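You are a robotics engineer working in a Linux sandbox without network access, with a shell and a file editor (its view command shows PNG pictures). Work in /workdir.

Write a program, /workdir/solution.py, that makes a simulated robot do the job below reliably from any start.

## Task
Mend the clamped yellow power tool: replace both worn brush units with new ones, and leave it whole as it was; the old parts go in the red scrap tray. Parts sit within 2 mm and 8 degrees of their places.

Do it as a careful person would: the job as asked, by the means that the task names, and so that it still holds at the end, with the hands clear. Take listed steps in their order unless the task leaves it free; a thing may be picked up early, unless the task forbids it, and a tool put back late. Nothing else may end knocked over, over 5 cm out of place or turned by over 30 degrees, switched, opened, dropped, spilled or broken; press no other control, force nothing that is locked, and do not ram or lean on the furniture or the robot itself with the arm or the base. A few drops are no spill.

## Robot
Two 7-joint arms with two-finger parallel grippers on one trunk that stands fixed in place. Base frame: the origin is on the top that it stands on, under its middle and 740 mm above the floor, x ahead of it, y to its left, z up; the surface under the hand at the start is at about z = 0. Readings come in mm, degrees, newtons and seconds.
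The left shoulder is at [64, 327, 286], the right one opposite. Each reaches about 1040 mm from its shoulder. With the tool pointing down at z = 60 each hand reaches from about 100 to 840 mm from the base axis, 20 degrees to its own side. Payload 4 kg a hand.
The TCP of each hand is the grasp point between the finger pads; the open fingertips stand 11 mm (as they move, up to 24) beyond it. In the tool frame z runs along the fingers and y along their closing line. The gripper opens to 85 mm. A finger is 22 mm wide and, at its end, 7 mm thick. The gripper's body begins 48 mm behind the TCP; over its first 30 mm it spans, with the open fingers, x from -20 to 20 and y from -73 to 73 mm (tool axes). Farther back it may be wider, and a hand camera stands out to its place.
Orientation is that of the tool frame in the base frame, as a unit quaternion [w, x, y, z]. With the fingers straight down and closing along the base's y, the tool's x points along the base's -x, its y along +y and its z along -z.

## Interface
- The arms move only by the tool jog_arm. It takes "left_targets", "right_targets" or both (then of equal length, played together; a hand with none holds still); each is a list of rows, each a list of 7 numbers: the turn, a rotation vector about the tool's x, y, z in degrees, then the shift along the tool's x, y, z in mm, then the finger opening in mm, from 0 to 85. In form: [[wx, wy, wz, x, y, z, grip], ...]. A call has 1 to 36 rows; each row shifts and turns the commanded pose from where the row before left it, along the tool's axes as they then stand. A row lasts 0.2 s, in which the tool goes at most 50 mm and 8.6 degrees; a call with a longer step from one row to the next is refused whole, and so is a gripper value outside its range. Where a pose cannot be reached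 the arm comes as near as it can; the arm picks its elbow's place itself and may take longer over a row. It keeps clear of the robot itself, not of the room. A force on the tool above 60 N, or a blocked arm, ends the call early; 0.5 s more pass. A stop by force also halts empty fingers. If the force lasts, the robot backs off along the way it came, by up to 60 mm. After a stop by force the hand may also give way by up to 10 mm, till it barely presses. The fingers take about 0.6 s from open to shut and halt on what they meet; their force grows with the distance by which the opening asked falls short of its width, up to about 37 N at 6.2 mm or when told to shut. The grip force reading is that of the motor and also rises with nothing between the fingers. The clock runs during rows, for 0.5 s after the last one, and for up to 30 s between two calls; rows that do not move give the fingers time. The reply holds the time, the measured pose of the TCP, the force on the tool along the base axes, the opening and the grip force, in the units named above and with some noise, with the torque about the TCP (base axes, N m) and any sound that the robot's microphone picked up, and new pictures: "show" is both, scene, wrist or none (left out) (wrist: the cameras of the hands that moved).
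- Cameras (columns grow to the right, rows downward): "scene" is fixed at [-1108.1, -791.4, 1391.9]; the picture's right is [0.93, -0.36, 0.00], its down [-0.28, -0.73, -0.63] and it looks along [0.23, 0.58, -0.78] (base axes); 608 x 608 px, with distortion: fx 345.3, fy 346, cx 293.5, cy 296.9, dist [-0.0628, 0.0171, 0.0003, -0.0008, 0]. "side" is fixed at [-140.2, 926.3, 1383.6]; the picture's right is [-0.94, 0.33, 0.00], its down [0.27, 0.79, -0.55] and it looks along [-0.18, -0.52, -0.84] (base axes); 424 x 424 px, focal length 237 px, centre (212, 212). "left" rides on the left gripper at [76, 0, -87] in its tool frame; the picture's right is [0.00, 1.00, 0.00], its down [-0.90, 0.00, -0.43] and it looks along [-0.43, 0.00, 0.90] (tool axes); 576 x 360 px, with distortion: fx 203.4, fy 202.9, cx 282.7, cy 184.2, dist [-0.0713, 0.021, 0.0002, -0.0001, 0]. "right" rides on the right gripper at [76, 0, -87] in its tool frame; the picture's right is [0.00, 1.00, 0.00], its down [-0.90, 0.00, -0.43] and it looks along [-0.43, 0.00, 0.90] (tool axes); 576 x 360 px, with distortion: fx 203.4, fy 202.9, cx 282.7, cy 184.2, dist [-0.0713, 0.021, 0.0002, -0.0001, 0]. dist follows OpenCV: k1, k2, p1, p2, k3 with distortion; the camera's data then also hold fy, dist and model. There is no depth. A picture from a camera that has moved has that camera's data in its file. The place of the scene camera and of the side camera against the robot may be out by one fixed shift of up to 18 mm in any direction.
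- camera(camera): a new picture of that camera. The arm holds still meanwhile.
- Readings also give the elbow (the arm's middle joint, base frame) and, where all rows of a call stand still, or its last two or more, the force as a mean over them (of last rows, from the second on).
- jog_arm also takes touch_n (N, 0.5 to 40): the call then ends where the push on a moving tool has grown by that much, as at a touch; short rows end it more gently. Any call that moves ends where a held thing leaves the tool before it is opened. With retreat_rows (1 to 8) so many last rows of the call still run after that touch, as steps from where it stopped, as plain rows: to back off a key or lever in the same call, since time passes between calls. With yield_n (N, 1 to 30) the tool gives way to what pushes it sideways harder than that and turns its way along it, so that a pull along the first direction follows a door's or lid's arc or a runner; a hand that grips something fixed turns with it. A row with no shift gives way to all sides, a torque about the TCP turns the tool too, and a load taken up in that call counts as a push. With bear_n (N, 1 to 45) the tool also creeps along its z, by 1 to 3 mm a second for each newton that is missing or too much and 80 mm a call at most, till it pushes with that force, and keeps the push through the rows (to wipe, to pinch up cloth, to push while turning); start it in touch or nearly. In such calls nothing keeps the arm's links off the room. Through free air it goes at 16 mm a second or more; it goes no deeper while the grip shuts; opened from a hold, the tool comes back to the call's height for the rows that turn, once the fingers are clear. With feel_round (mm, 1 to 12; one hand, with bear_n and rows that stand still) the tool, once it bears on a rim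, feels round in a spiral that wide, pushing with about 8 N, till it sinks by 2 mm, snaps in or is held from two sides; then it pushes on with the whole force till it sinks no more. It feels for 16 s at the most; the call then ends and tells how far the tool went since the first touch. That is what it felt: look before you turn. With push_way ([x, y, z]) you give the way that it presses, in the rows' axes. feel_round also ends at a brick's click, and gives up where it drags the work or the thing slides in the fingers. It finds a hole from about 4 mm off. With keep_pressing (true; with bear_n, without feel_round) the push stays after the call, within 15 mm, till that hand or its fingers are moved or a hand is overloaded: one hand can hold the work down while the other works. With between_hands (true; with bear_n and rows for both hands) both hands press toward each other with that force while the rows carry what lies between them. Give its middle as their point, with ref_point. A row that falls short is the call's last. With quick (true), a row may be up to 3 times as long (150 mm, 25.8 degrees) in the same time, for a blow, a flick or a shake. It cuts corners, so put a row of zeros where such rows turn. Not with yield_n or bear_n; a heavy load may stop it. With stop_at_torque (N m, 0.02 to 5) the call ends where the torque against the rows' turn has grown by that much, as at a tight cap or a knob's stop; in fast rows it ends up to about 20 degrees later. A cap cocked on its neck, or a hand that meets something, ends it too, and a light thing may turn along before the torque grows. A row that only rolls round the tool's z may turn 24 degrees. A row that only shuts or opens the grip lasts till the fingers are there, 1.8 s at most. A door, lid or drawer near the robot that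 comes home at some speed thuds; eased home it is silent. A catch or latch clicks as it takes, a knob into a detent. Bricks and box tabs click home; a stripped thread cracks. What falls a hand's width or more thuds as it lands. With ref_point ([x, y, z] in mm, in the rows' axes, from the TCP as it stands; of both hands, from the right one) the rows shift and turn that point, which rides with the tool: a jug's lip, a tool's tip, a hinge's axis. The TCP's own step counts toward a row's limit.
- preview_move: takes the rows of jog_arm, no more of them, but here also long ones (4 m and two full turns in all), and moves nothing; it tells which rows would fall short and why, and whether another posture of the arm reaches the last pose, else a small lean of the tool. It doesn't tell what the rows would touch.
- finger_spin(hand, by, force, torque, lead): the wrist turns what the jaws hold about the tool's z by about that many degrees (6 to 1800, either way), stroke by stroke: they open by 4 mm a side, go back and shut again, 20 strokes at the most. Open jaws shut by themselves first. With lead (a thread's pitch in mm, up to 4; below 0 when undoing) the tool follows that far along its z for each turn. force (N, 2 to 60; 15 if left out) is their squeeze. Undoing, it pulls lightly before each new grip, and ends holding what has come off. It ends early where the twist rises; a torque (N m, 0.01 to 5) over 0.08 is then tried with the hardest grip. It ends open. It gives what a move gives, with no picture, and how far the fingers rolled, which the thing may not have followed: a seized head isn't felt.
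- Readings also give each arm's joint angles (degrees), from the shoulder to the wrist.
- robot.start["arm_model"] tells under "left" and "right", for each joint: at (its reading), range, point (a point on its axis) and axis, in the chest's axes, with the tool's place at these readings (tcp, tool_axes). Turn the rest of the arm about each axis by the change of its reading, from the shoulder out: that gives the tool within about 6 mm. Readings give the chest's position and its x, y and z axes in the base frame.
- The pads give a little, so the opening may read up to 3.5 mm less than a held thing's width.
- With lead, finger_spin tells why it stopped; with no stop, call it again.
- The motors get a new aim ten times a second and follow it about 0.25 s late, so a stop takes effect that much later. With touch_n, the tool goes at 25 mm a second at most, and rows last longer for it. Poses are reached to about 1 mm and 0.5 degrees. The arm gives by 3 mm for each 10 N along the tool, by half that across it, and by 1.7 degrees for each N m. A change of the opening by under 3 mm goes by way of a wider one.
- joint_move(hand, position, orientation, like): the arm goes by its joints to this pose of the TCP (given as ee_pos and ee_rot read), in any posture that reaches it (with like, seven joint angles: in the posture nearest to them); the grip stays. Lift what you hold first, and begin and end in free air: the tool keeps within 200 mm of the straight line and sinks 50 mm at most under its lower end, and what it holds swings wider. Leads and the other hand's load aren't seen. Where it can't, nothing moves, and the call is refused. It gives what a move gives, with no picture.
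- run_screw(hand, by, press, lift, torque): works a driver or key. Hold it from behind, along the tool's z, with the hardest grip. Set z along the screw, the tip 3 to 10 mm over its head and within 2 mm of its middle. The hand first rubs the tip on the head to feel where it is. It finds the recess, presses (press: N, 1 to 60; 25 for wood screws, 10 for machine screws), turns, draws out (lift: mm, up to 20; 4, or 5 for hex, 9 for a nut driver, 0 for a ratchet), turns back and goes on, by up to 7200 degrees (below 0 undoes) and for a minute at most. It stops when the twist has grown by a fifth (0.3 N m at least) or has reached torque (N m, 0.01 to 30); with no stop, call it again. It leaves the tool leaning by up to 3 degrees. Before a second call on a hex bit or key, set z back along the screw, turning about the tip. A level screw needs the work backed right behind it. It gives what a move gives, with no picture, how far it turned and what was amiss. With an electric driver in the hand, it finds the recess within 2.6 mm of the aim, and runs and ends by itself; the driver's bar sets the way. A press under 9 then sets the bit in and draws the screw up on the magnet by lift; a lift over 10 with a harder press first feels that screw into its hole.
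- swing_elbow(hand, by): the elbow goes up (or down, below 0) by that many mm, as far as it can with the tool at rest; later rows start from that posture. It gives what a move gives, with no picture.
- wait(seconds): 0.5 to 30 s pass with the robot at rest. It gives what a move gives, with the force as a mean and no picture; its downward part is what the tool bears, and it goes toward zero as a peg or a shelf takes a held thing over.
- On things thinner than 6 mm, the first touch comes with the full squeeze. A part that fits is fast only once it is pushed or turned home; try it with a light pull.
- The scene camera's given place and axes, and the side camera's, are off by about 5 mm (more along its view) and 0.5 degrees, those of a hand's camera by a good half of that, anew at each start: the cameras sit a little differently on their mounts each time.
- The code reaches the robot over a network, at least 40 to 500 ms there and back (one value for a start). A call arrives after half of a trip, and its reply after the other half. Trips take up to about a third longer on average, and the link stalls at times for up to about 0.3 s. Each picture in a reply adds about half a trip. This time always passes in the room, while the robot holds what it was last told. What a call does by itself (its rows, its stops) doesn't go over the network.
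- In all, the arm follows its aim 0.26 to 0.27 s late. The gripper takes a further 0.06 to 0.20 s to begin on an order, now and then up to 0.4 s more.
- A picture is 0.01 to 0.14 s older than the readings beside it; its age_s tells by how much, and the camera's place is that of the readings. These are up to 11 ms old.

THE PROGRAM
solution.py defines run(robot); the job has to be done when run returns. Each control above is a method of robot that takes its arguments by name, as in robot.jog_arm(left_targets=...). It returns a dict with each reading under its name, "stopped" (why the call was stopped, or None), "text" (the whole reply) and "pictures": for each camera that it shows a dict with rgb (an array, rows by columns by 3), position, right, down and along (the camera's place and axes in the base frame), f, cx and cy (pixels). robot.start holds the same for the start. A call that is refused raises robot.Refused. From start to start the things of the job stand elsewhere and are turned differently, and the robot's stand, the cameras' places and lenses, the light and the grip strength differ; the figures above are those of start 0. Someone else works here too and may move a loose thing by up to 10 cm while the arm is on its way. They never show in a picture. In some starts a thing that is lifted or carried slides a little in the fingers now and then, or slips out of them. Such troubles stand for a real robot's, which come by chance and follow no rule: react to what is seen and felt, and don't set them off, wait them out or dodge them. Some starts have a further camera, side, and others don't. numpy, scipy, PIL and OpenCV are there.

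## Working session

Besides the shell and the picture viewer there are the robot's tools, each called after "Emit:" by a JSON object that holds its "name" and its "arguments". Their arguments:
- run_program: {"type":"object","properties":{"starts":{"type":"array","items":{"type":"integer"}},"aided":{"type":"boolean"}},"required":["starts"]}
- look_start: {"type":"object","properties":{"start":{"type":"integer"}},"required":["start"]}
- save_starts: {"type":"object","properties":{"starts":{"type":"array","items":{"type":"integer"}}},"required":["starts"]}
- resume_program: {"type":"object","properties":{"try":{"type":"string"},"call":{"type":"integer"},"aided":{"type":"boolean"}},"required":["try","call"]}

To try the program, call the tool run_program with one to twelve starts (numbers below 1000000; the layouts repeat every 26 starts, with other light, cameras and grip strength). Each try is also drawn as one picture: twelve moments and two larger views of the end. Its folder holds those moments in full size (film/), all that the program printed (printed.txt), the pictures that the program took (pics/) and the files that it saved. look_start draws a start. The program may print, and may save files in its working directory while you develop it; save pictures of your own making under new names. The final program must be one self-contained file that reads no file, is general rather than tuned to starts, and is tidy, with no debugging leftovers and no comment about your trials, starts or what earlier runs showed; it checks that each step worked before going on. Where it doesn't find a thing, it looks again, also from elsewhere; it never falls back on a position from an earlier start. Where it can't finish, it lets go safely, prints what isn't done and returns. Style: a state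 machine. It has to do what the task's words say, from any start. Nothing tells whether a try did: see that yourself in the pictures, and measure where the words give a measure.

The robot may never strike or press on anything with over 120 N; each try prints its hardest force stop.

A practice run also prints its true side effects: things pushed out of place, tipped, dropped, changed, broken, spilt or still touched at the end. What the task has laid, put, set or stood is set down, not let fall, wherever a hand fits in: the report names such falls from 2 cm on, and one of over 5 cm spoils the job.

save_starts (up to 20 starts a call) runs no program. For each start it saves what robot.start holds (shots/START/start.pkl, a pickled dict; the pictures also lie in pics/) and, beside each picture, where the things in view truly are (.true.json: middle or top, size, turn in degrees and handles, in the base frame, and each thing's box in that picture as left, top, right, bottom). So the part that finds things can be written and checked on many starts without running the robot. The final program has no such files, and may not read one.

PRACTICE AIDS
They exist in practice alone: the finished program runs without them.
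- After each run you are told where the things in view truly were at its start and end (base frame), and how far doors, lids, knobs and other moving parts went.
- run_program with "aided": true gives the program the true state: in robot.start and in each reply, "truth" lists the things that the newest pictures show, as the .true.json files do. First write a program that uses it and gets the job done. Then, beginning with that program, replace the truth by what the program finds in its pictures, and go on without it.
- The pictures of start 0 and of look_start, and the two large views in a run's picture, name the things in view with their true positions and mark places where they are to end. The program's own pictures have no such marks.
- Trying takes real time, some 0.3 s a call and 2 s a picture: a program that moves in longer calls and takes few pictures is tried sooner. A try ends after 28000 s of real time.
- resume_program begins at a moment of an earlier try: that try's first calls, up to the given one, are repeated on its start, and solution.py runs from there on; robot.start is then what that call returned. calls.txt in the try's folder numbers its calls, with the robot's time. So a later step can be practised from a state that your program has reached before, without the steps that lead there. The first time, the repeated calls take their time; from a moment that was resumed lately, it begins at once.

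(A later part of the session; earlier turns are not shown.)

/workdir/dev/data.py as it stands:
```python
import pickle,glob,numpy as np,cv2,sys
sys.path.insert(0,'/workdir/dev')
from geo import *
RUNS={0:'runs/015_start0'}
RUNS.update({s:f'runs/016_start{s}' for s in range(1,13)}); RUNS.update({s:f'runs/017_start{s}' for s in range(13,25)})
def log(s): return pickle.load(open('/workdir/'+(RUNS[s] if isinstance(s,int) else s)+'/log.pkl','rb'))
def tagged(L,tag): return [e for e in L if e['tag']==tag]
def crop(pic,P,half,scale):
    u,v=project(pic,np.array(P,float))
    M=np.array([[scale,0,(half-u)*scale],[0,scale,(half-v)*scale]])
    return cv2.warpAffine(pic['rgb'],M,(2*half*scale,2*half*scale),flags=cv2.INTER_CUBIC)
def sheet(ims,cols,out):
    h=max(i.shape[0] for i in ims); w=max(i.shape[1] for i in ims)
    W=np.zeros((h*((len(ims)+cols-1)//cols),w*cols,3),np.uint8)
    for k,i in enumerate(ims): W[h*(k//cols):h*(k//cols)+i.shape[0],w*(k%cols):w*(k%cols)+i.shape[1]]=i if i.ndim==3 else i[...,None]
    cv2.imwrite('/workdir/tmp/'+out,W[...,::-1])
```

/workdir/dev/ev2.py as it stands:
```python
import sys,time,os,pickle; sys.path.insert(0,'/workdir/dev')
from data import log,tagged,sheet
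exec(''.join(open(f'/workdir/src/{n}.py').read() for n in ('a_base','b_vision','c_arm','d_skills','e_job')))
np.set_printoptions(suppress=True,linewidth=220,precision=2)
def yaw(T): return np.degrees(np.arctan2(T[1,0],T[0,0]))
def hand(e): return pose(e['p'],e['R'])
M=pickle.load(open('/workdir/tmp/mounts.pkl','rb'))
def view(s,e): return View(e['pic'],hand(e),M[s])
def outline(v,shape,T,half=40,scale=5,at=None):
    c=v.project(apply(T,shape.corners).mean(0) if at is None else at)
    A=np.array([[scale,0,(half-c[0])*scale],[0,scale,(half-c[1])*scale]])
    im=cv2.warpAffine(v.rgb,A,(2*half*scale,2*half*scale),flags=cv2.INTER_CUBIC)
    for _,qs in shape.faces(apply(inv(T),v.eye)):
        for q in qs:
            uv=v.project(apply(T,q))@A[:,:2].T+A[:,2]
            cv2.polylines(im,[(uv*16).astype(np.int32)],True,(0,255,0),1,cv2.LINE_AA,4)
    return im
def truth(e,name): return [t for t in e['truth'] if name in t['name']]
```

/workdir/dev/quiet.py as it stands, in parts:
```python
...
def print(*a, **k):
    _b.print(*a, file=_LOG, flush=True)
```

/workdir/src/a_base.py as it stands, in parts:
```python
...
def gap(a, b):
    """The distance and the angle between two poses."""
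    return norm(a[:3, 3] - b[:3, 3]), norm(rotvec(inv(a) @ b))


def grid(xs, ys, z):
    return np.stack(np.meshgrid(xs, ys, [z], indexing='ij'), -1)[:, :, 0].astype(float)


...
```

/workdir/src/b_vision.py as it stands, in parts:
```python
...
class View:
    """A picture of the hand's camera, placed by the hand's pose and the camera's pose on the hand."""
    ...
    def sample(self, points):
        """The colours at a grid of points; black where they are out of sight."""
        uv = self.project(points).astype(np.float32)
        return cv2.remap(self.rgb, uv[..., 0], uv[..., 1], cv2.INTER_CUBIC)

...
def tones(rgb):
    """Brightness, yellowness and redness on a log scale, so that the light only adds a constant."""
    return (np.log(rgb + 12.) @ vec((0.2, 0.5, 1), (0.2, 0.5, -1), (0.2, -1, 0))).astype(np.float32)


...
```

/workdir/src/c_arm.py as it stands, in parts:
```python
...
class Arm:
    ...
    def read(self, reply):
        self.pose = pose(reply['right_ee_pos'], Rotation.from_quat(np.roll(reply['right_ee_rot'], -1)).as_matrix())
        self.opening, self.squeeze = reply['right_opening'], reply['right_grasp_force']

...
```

View /workdir/tmp/lying.png

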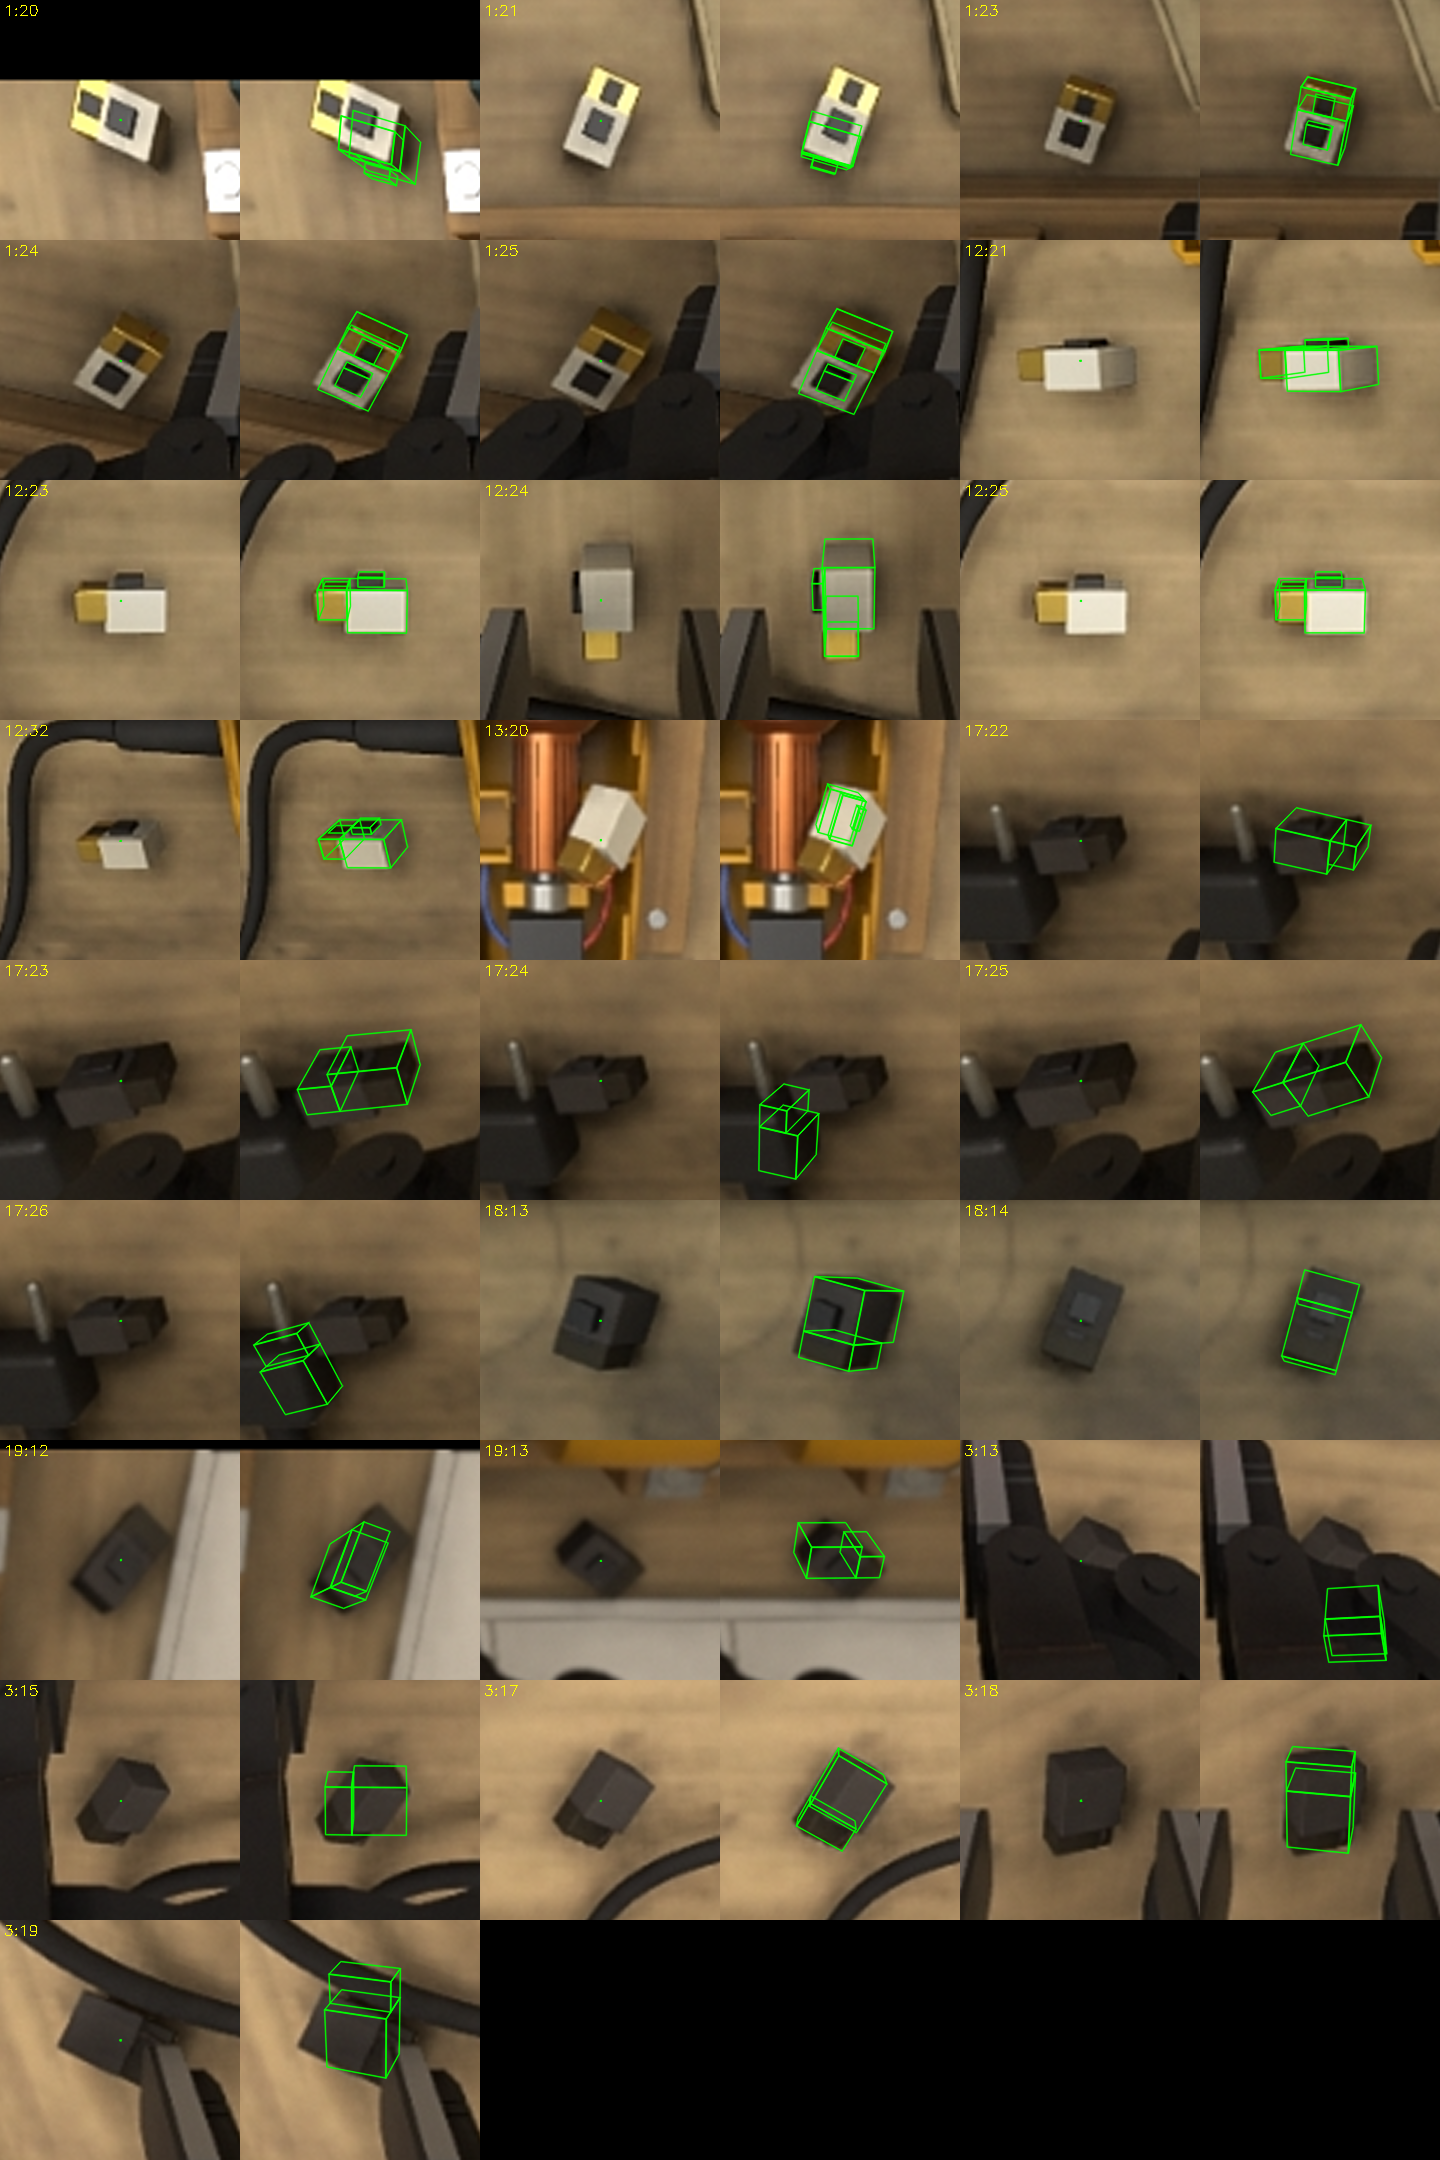

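```bash
cd /workdir; f=runs/024_start17/log.txt; n=$(grep -n "stopped" $f | grep -v touch_n | tail -1 | cut -d: -f1); sed -n "$((n-14)),+18p" $f | sed 's/| red[^|]*//; s/| tail[^|]*//' | cut -c1-210; echo; f=runs/024_start25/log.txt; n=$(grep -n "DROP" $f | head -1 | cut -d: -f1); sed -n "$n,+40p" $f | sed 's/| worn[^|]*//g; s/| red[^|]*//; s/| new[^|]*//g' | grep -v -E "^   #" | cut -c1-170 | head -22; echo;  f=runs/024_start22/log.txt; n=$(grep -n "DROP" $f | head -1 | cut -d: -f1); sed -n "$n,+22p" $f | sed 's/| worn[^|]*//g; s/| red[^|]*//; s/| new[^|]*//g' | cut -c1-170
cat > /tmp/t3.py <<'EOF'
exec(open('/workdir/dev/ev2.py').read())
ims=[]
for s,ix in ((25,(32,33,34)),(22,(8,9,10))):
    L=log(f'runs/024_start{s}')
    ims.append(np.hstack([L[i]['pic']['rgb'] for i in ix]))
cv2.imwrite('/workdir/tmp/c.png',np.vstack(ims)[...,::-1])
EOF
python3 /tmp/t3.py
```

```text
   #367 t728 n10 {'touch_n': 8} [ 483.3 -262.6   51.7] yaw -180.0 z[-0.  0. -1.] f [-0.6, -0.1, 0.4] open 35.3 0.2  
   look 53 | worn [412.0, -128.0, 8.0] y-64.0 t90
      match worn brush unit 0.62 [ 506.2 -262.7    7.8] yaw 90.0 z[ 1. -0.  0.]
      fit 2v [ 502.2 -265.6   -8.1] yaw 85.6 z[ 1.   -0.08  0.  ] q 0.60 moved [ -2.9 -15.9  -3.9]
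   #369 t731 n4  [ 487.9 -265.1   36.3] yaw 175.6 z[ 0. -0. -1.] f [0.4, 0.2, -0.4] open 35.3 0.1  
   #370 t733 n6 {'touch_n': 4} [ 488.1 -264.7   22.9] yaw 175.8 z[ 0. -0. -1.] f [-0.2, 0.7, 0.5] open 35.3 0.1 stopped in row 5 (right hand): the force 
== gather_unit cover=parked ['empty', 'worn'] scrapped=0 real 1094 tail[[318,-324]] new [[27,199],[21,156]] worn[[484,-263]] scra[[31,-207]]
   #372 t736 n7  [ 489.2 -264.1   95.4] yaw 175.8 z[ 0. -0. -1.] f [-0.8, -0.4, 0.0] open 35.3 0.0  
   #373 t737 n5  [ 519.1 -263.1   95.3] yaw 179.8 z[-0.  0. -1.] f [-0.2, 0.1, 0.2] open 35.3 0.0  
   look 54 | worn [412.0, -128.0, 8.0] y-64.0 t90
      match worn brush unit 0.63 [ 476.8 -226.4   24.5] yaw 180.0 z[0. 0. 1.]
      scan worn brush unit 0.64 [ 562. -104.] | 0.64 [ 477. -227.]
      previews refused 1 right hand would fall short: row 11, 12, 13, 14, 15, 16, 17, 18, 19 (row 11: joint 6, 7 at its end (1 is at the shoulder); short by 13.0 mm and 4.0 degrees; ano
   #377 t749 n4  [ 519.4 -263.1  111. ] yaw 179.8 z[-0.    0.01 -1.  ] f [-0.1, 0.4, 0.7] open 35.3 0.0  
   #378 t756 n36  [ 546.  -134.1  111.3] yaw 46.1 z[ 0.04  0.02 -1.  ] f [-0.5, -0.4, 0.5] open 35.3 0.0 stopped in row 30 (right hand): the forc 
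   #379 t763 n32  [ 518.5 -262.7  111. ] yaw 179.7 z[-0.01  0.   -1.  ] f [0.3, -0.2, -0.8] open 35.3 0.0  
== retreat cover=parked ['empty', 'worn'] scrapped=0 real 1137 tail[[318,-324]] new [[27,199],[21,156]] worn[[556,-93]] scra[[31,-207]]

   DROP at [164. -26. 128.]
== fetch_cover cover=astray ['new', 'new'] scrapped=2 real 440 tail[[163,-27],[163,-27]] worn[[15,-209]] scra[[32,-209]]
   look 30 | tail [252.0, -55.0, 12.0] y-108.0 t180 
      match tail cover 
      scan tail cover 
   look 31 | tail [252.0, -55.0, 12.0] y-108.0 t180 
      scan tail cover 0.57 [252. -58.]
   look 32 | tail [252.0, -55.0, 12.0] y-108.0 t180 
      match tail cover 
      scan tail cover 
   look 33 | tail [252.0, -55.0, 12.0] y-108.0 t180 
      scan tail cover 0.69 [253. -57.] | 0.51 [153. 181.]
   look 34 | tail [252.0, -55.0, 12.0] y-108.0 t180 
      match tail cover 0.65 [249.4 -61.5  26.3] yaw -105.0 z[0. 0. 1.]
   look 35 | tail [252.0, -55.0, 12.0] y-108.0 t180 
      match tail cover 
== fetch_cover cover=astray ['new', 'new'] scrapped=2 real 489 tail[[249,-61]] worn[[15,-209]] scra[[32,-209]]
   look 36 | tail [252.0, -55.0, 12.0] y-108.0 t180 
      match tail cover 0.64 [249.4 -61.5  26.3] yaw -105.0 z[0. 0. 1.]
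      scan tail cover 

   DROP at [179. -54. 128.]
   #48 t80 n10  [179.2 -55.  127.4] yaw 75.0 z[-0. -0. -1.] f [-0.1, -0.1, -0.1] open 44.8 0.0  
== fetch_cover cover=astray ['worn', 'worn'] scrapped=0 real 115 tail[[179,-54],[179,-54]] new [[-4,198],[-4,154]] scra[[31,-211]]
   #50 t82 n5  [179.4 -54.5 152. ] yaw 75.0 z[-0. -0. -1.] f [1.0, 0.7, 0.5] open 44.8 0.0  
   #51 t86 n18  [214.  -53.8 151.8] yaw 179.5 z[ 0. -0. -1.] f [-0.5, -0.4, -0.5] open 44.8 0.0  
   look 10 | tail [303.0, -61.0, 12.0] y-15.0 t0 
      match tail cover 
      scan tail cover 
   #54 t89 n8  [214.3 -53.1 276.7] yaw 179.5 z[ 0. -0. -1.] f [0.5, -0.6, -0.7] open 44.8 0.0  
   look 11 | tail [303.0, -61.0, 12.0] y-15.0 t0 
      scan tail cover 0.77 [304. -62.] | 0.50 [151. 179.]
   #57 t93 n9  [362.4 -85.2 276. ] yaw -177.7 z[-0.27  0.26 -0.93] f [-0.3, -0.4, 0.6] open 44.8 0.1  
   #58 t96 n9  [362.6 -84.6 130.6] yaw -177.7 z[-0.27  0.26 -0.93] f [0.6, 0.0, 0.0] open 44.8 0.1  
   #59 t99 n12 {'touch_n': 8} [363.2 -85.1  78.7] yaw -178.0 z[-0.26  0.27 -0.93] f [-0.3, -0.4, 1.1] open 44.8 0.1  
   look 12 | tail [303.0, -61.0, 12.0] y-15.0 t0 
      match tail cover 0.86 [300.1 -61.5  26.3] yaw 165.0 z[0. 0. 1.]
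   #62 t101 n4  [362.8 -85.1  91.5] yaw -178.0 z[-0.26  0.27 -0.93] f [0.2, 0.0, -0.6] open 44.8 0.0  
   #63 t103 n3  [362.8 -85.2  91.4] yaw -178.0 z[-0.26  0.27 -0.93] f [-0.1, -0.8, -0.6] open 84.7 0.0  
   #64 t105 n8  [299.8 -61.4  91.4] yaw 165.1 z[ 0.  0. -1.] f [-0.1, 0.3, 0.1] open 84.7 0.0  
   #65 t107 n7 {'touch_n': 8} [300.3 -61.7  67.2] yaw 165.2 z[ 0.  0. -1.] f [-0.3, 0.5, 0.0] open 84.7 0.2  
   look 13 | tail [303.0, -61.0, 12.0] y-15.0 t0 
      match tail cover 0.84 [300.1 -61.5  26.3] yaw 160.0 z[0. 0. 1.]
      fit 2v [301.7 -60.5  26.4] yaw 165.4 z[0. 0. 1.] q 0.94 moved [-1.1 -1.4  0.1]
```

View /workdir/tmp/c.png

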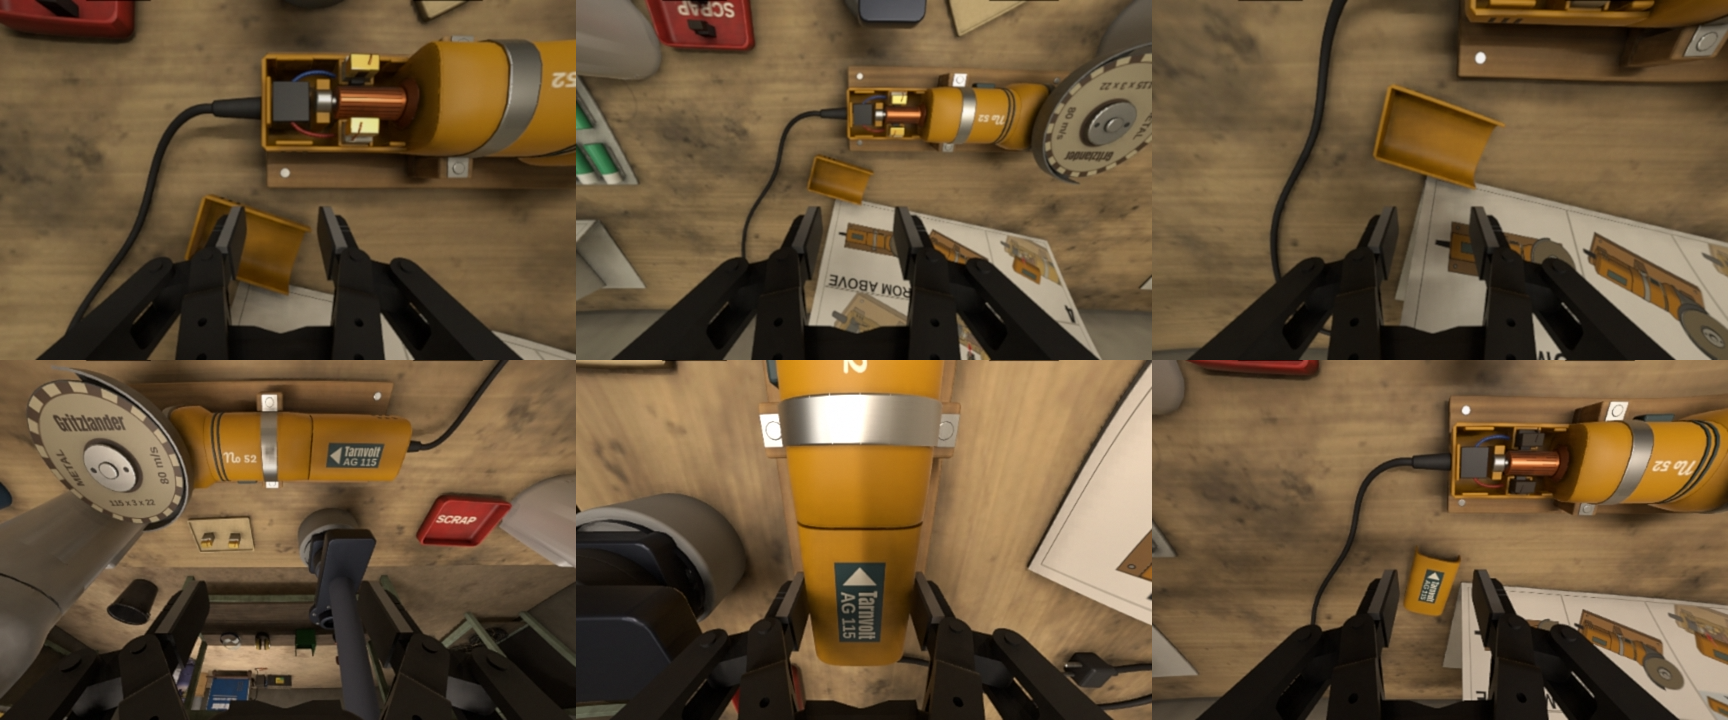

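```bash
cd /workdir; for s in 18 3; do f=runs/024_start$s/log.txt; n=$(grep -n "DROP" $f | head -1 | cut -d: -f1); sed -n "$n,+400p" $f | sed 's/| red[^|]*//; s/| new[^|]*//g; s/| tail[^|]*//; s/| worn .134[^|]*//' | grep -v -E "^   #" | cut -c1-230 | head -32; echo; done; f=runs/024_start15/log.txt; grep -A12 DROP $f | grep -E "DROP|look" | sed 's/| red[^|]*//; s/| worn[^|]*//g; s/| tail[^|]*//' | cut -c1-150
```

```text
   DROP at [ 109. -130.  146.]
== check_tray cover=parked ['empty', 'worn'] scrapped=0 real 160 tail[[318,-324]] new [[15,195],[4,151]] worn[[113,-134]] scra[[30,-212]]
   look 11 | worn [149.0, -329.0, 7.0] y-111.0 t90 
      match scrap tray 0.83 [  30.4 -211.7   22. ] yaw 90.0 z[0. 0. 1.]
      soot 0
== check_pockets cover=parked ['empty', 'worn'] scrapped=0 real 168 tail[[318,-324]] new [[15,195],[4,151]] worn[[113,-134]] scra[[30,-212]]
   look 12 | worn [149.0, -329.0, 7.0] y-111.0 t90 
      content empty
      content worn
== gather_unit cover=parked ['empty', 'worn'] scrapped=0 real 175 tail[[318,-324]] new [[15,195],[4,151]] worn[[113,-134]] scra[[30,-212]]
   look 13 | worn [149.0, -329.0, 7.0] y-111.0 t90 
      match worn brush unit 
      scan worn brush unit 0.84 [ 161. -334.]
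== retreat cover=parked ['empty', 'worn'] scrapped=0 real 195 tail[[318,-324]] new [[15,195],[4,151]] worn[[150,-328]] scra[[30,-212]]
== gather_unit cover=parked ['empty', 'worn'] scrapped=0 real 207 tail[[318,-324]] new [[15,195],[4,151]] worn[[150,-328]] scra[[30,-212]]
   look 14 | worn [149.0, -329.0, 7.0] y-111.0 t90 
      match worn brush unit 0.79 [ 139.5 -323.4    6. ] yaw -30.0 z[-0.87  0.5   0.  ]
== retreat cover=parked ['empty', 'worn'] scrapped=0 real 220 tail[[318,-324]] new [[15,195],[4,151]] worn[[150,-330]] scra[[30,-212]]
      previews refused 1 right hand would fall short: row 5, 6, 7, 8, 9, 10, 11, 12, 13, 14, 15, 16, 17, 18 (row 5: the arm would meet the robot's body; short by 11.0 mm and 2.0 degrees
== gather_unit cover=parked ['empty', 'worn'] scrapped=0 real 227 tail[[318,-324]] new [[15,195],[4,151]] worn[[150,-330]] scra[[30,-212]]
   look 15 | worn [149.0, -329.0, 7.0] y-111.0 t90 
      match worn brush unit 0.79 [ 139.5 -323.4    6. ] yaw -30.0 z[-0.87  0.5   0.  ]
== retreat cover=parked ['empty', 'worn'] scrapped=0 real 238 tail[[318,-324]] new [[15,195],[4,151]] worn[[150,-330]] scra[[30,-212]]
      previews refused 2 right hand would fall short: row 15, 16, 17, 18, 19 (row 15: joint 6, 7 at its end (1 is at the shoulder); short by 21.0 mm and 10.0 degrees; another posture of
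== gather_unit cover=parked ['empty', 'worn'] scrapped=0 real 246 tail[[318,-324]] new [[15,195],[4,151]] worn[[150,-330]] scra[[30,-212]]
   look 16 | worn [149.0, -329.0, 7.0] y-111.0 t90 
      match worn brush unit 0.78 [ 160.7 -336.5    6. ] yaw -30.0 z[ 0.87 -0.5   0.  ]
== retreat cover=parked ['empty', 'worn'] scrapped=0 real 260 tail[[318,-324]] new [[15,195],[4,151]] worn[[150,-330]] scra[[30,-212]]
== gather_unit cover=parked ['empty', 'worn'] scrapped=0 real 267 tail[[318,-324]] new [[15,195],[4,151]] worn[[150,-330]] scra[[30,-212]]
   look 17 | worn [149.0, -329.0, 7.0] y-111.0 t90 
      match worn brush unit 0.78 [ 160.7 -336.5    6. ] yaw -30.0 z[ 0.87 -0.5   0.  ]
== retreat cover=parked ['empty', 'worn'] scrapped=0 real 278 tail[[318,-324]] new [[15,195],[4,151]] worn[[150,-330]] scra[[30,-212]]

   DROP at [  43. -177.  146.]
== check_tray cover=parked ['empty', 'worn'] scrapped=0 real 154 tail[[318,-324]] new [[20,201],[20,157]] worn[[48,-184]] scra[[29,-211]]
   look 11 | worn [151.0, -137.0, 8.0] y57.0 t90 
      match scrap tray 0.84 [  29.5 -210.6   22. ] yaw 90.0 z[0. 0. 1.]
      soot 0
== check_pockets cover=parked ['empty', 'worn'] scrapped=0 real 161 tail[[318,-324]] new [[20,201],[20,157]] worn[[48,-184]] scra[[29,-211]]
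   look 12 | worn [151.0, -137.0, 8.0] y57.0 t90 
      content empty
      content worn
== gather_unit cover=parked ['empty', 'worn'] scrapped=0 real 168 tail[[318,-324]] new [[20,201],[20,157]] worn[[48,-184]] scra[[29,-211]]
   look 13 | worn [151.0, -137.0, 8.0] y57.0 t90 
      match worn brush unit 
      scan worn brush unit 0.68 [   9. -124.]
   look 14 | worn [151.0, -137.0, 8.0] y57.0 t90 
      match worn brush unit 
== gather_unit cover=parked ['empty', 'worn'] scrapped=0 real 200 tail[[318,-324]] new [[20,201],[20,157]] worn[[9,-124]] scra[[29,-211]]
   look 15 | worn [151.0, -137.0, 8.0] y57.0 t90 
      match worn brush unit 0.69 [   8.3 -124.9   24.5] yaw -90.0 z[0. 0. 1.]
      scan worn brush unit 0.70 [   8. -125.]
   look 16 | worn [151.0, -137.0, 8.0] y57.0 t90 
      scan worn brush unit 0.78 [ 150. -149.] | 0.67 [   3. -125.] | 0.61 [ -76. -217.] | 0.57 [ 183. -287.] | 0.56 [-26.   0.] | 0.54 [38. -7.]
   look 17 | worn [151.0, -137.0, 8.0] y57.0 t90 
      match worn brush unit 0.67 [ 162.5 -143.3    6. ] yaw -30.0 z[ 0.87 -0.5   0.  ]
   look 18 | worn [151.0, -137.0, 8.0] y57.0 t90 
      match worn brush unit 0.79 [ 148.  -133.4   24.5] yaw -20.0 z[0. 0. 1.]
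      fit 2v [ 147.1 -132.4   27.5] yaw -18.9 z[0. 0. 1.] q 0.62 moved [-1.2  0.5  3. ]
   look 19 | worn [151.0, -137.0, 8.0] y57.0 t90 
      match worn brush unit 
== gather_unit cover=parked ['empty', 'worn'] scrapped=0 real 275 tail[[318,-324]] new [[20,201],[20,157]] worn[[152,-137]] scra[[29,-211]]
   look 20 | worn [151.0, -137.0, 8.0] y57.0 t90 
      match worn brush unit 0.66 [ 161.6 -143.3    6. ] yaw -30.0 z[ 0.87 -0.5   0.  ]
      scan worn brush unit 0.67 [ 162. -143.] | 0.61 [ 183. -287.]

   DROP at [  3. 150.  57.]
   look 20 | new  [6.0, 105.0, 17.0] y-81.0 t0 
   look 21 | new  [6.0, 105.0, 17.0] y-81.0 t0 | new  [-1.0, 149.0, 17.0] y-73.0 t0 
   DROP at [  4. 150. 135.]
   look 24 | new  [6.0, 105.0, 17.0] y-81.0 t0 
   look 25 | new  [6.0, 105.0, 17.0] y-81.0 t0 | new  [0.0, 149.0, 17.0] y-73.0 t0 
```

```bash
cd /workdir; cat > /tmp/t4.py <<'EOF'
exec(open('/workdir/dev/ev2.py').read())
ims=[]
spots=grid(np.arange(-120,520,2),np.arange(-620,480,2),6)
for s in (1,12,17,19,25,3):
    L=log(f'runs/024_start{s}'); mount=L[-1]['mount']
    ref=[e for e in L if e['tag'] in('find_grinder','survey')]; used=set()
    for i,e in enumerate(L[len(ref):]):
        for j,r in enumerate(ref):
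            if max(gap(hand(e),hand(r)))<3 and j not in used and e['p'][2]>200:
                used.add(j); a,b=View(r['pic'],hand(r),mount),View(e['pic'],hand(e),mount)
                print(s,i+len(ref),j,e['p'].round(),[(t['name'][:4],t['centre']) for t in e['truth'] if t.get('tilt',0)>30])
                A,B=tones(a.sample(spots)),tones(b.sample(spots))
                d=norm(B-A,axis=-1)
                ims.append(np.hstack([b.sample(spots),cv2.applyColorMap(np.uint8(np.clip(d*400,0,255)),cv2.COLORMAP_INFERNO)[...,::-1]]))
print(len(ims))
ims=ims[:10]
while len(ims)%2: ims.append(ims[0]*0)
cv2.imwrite('/workdir/tmp/c.png',np.vstack([np.hstack(ims[k:k+2]) for k in range(0,len(ims),2)])[...,::-1])
EOF
python3 /tmp/t4.py
```

```text
1 28 7 [115. -10. 215.] [('new ', [71.0, 113.0, 7.0]), ('loos', [427.0, -160.0, 12.0])]
1 29 8 [115.  74. 216.] [('new ', [71.0, 113.0, 7.0]), ('loos', [427.0, -160.0, 12.0])]
1 63 0 [231.  19. 331.] [('new ', [71.0, 113.0, 7.0]), ('loos', [427.0, -160.0, 12.0])]
1 64 1 [230. -60. 330.] [('new ', [71.0, 113.0, 7.0]), ('loos', [427.0, -160.0, 12.0])]
12 34 7 [115. -10. 215.] [('new ', [206.0, -103.0, 8.0]), ('loos', [427.0, -160.0, 12.0])]
12 35 8 [115.  75. 215.] [('new ', [206.0, -103.0, 8.0]), ('loos', [427.0, -160.0, 12.0])]
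12 36 0 [230.  21. 331.] [('new ', [206.0, -103.0, 8.0]), ('loos', [427.0, -160.0, 12.0])]
12 37 1 [230. -60. 331.] [('new ', [206.0, -103.0, 8.0]), ('loos', [427.0, -160.0, 12.0])]
19 49 7 [116.  -9. 215.] [('loos', [427.0, -160.0, 12.0])]
19 50 8 [115.  76. 215.] [('loos', [427.0, -160.0, 12.0])]
25 38 0 [229.  20. 330.] [('tail', [252.0, -55.0, 12.0]), ('loos', [427.0, -160.0, 12.0])]
25 39 1 [229. -61. 331.] [('tail', [252.0, -55.0, 12.0]), ('loos', [427.0, -160.0, 12.0])]
25 40 7 [114. -10. 216.] [('tail', [252.0, -55.0, 12.0]), ('loos', [427.0, -160.0, 12.0])]
25 41 8 [115.  74. 216.] [('tail', [252.0, -55.0, 12.0]), ('loos', [427.0, -160.0, 12.0])]
14
```

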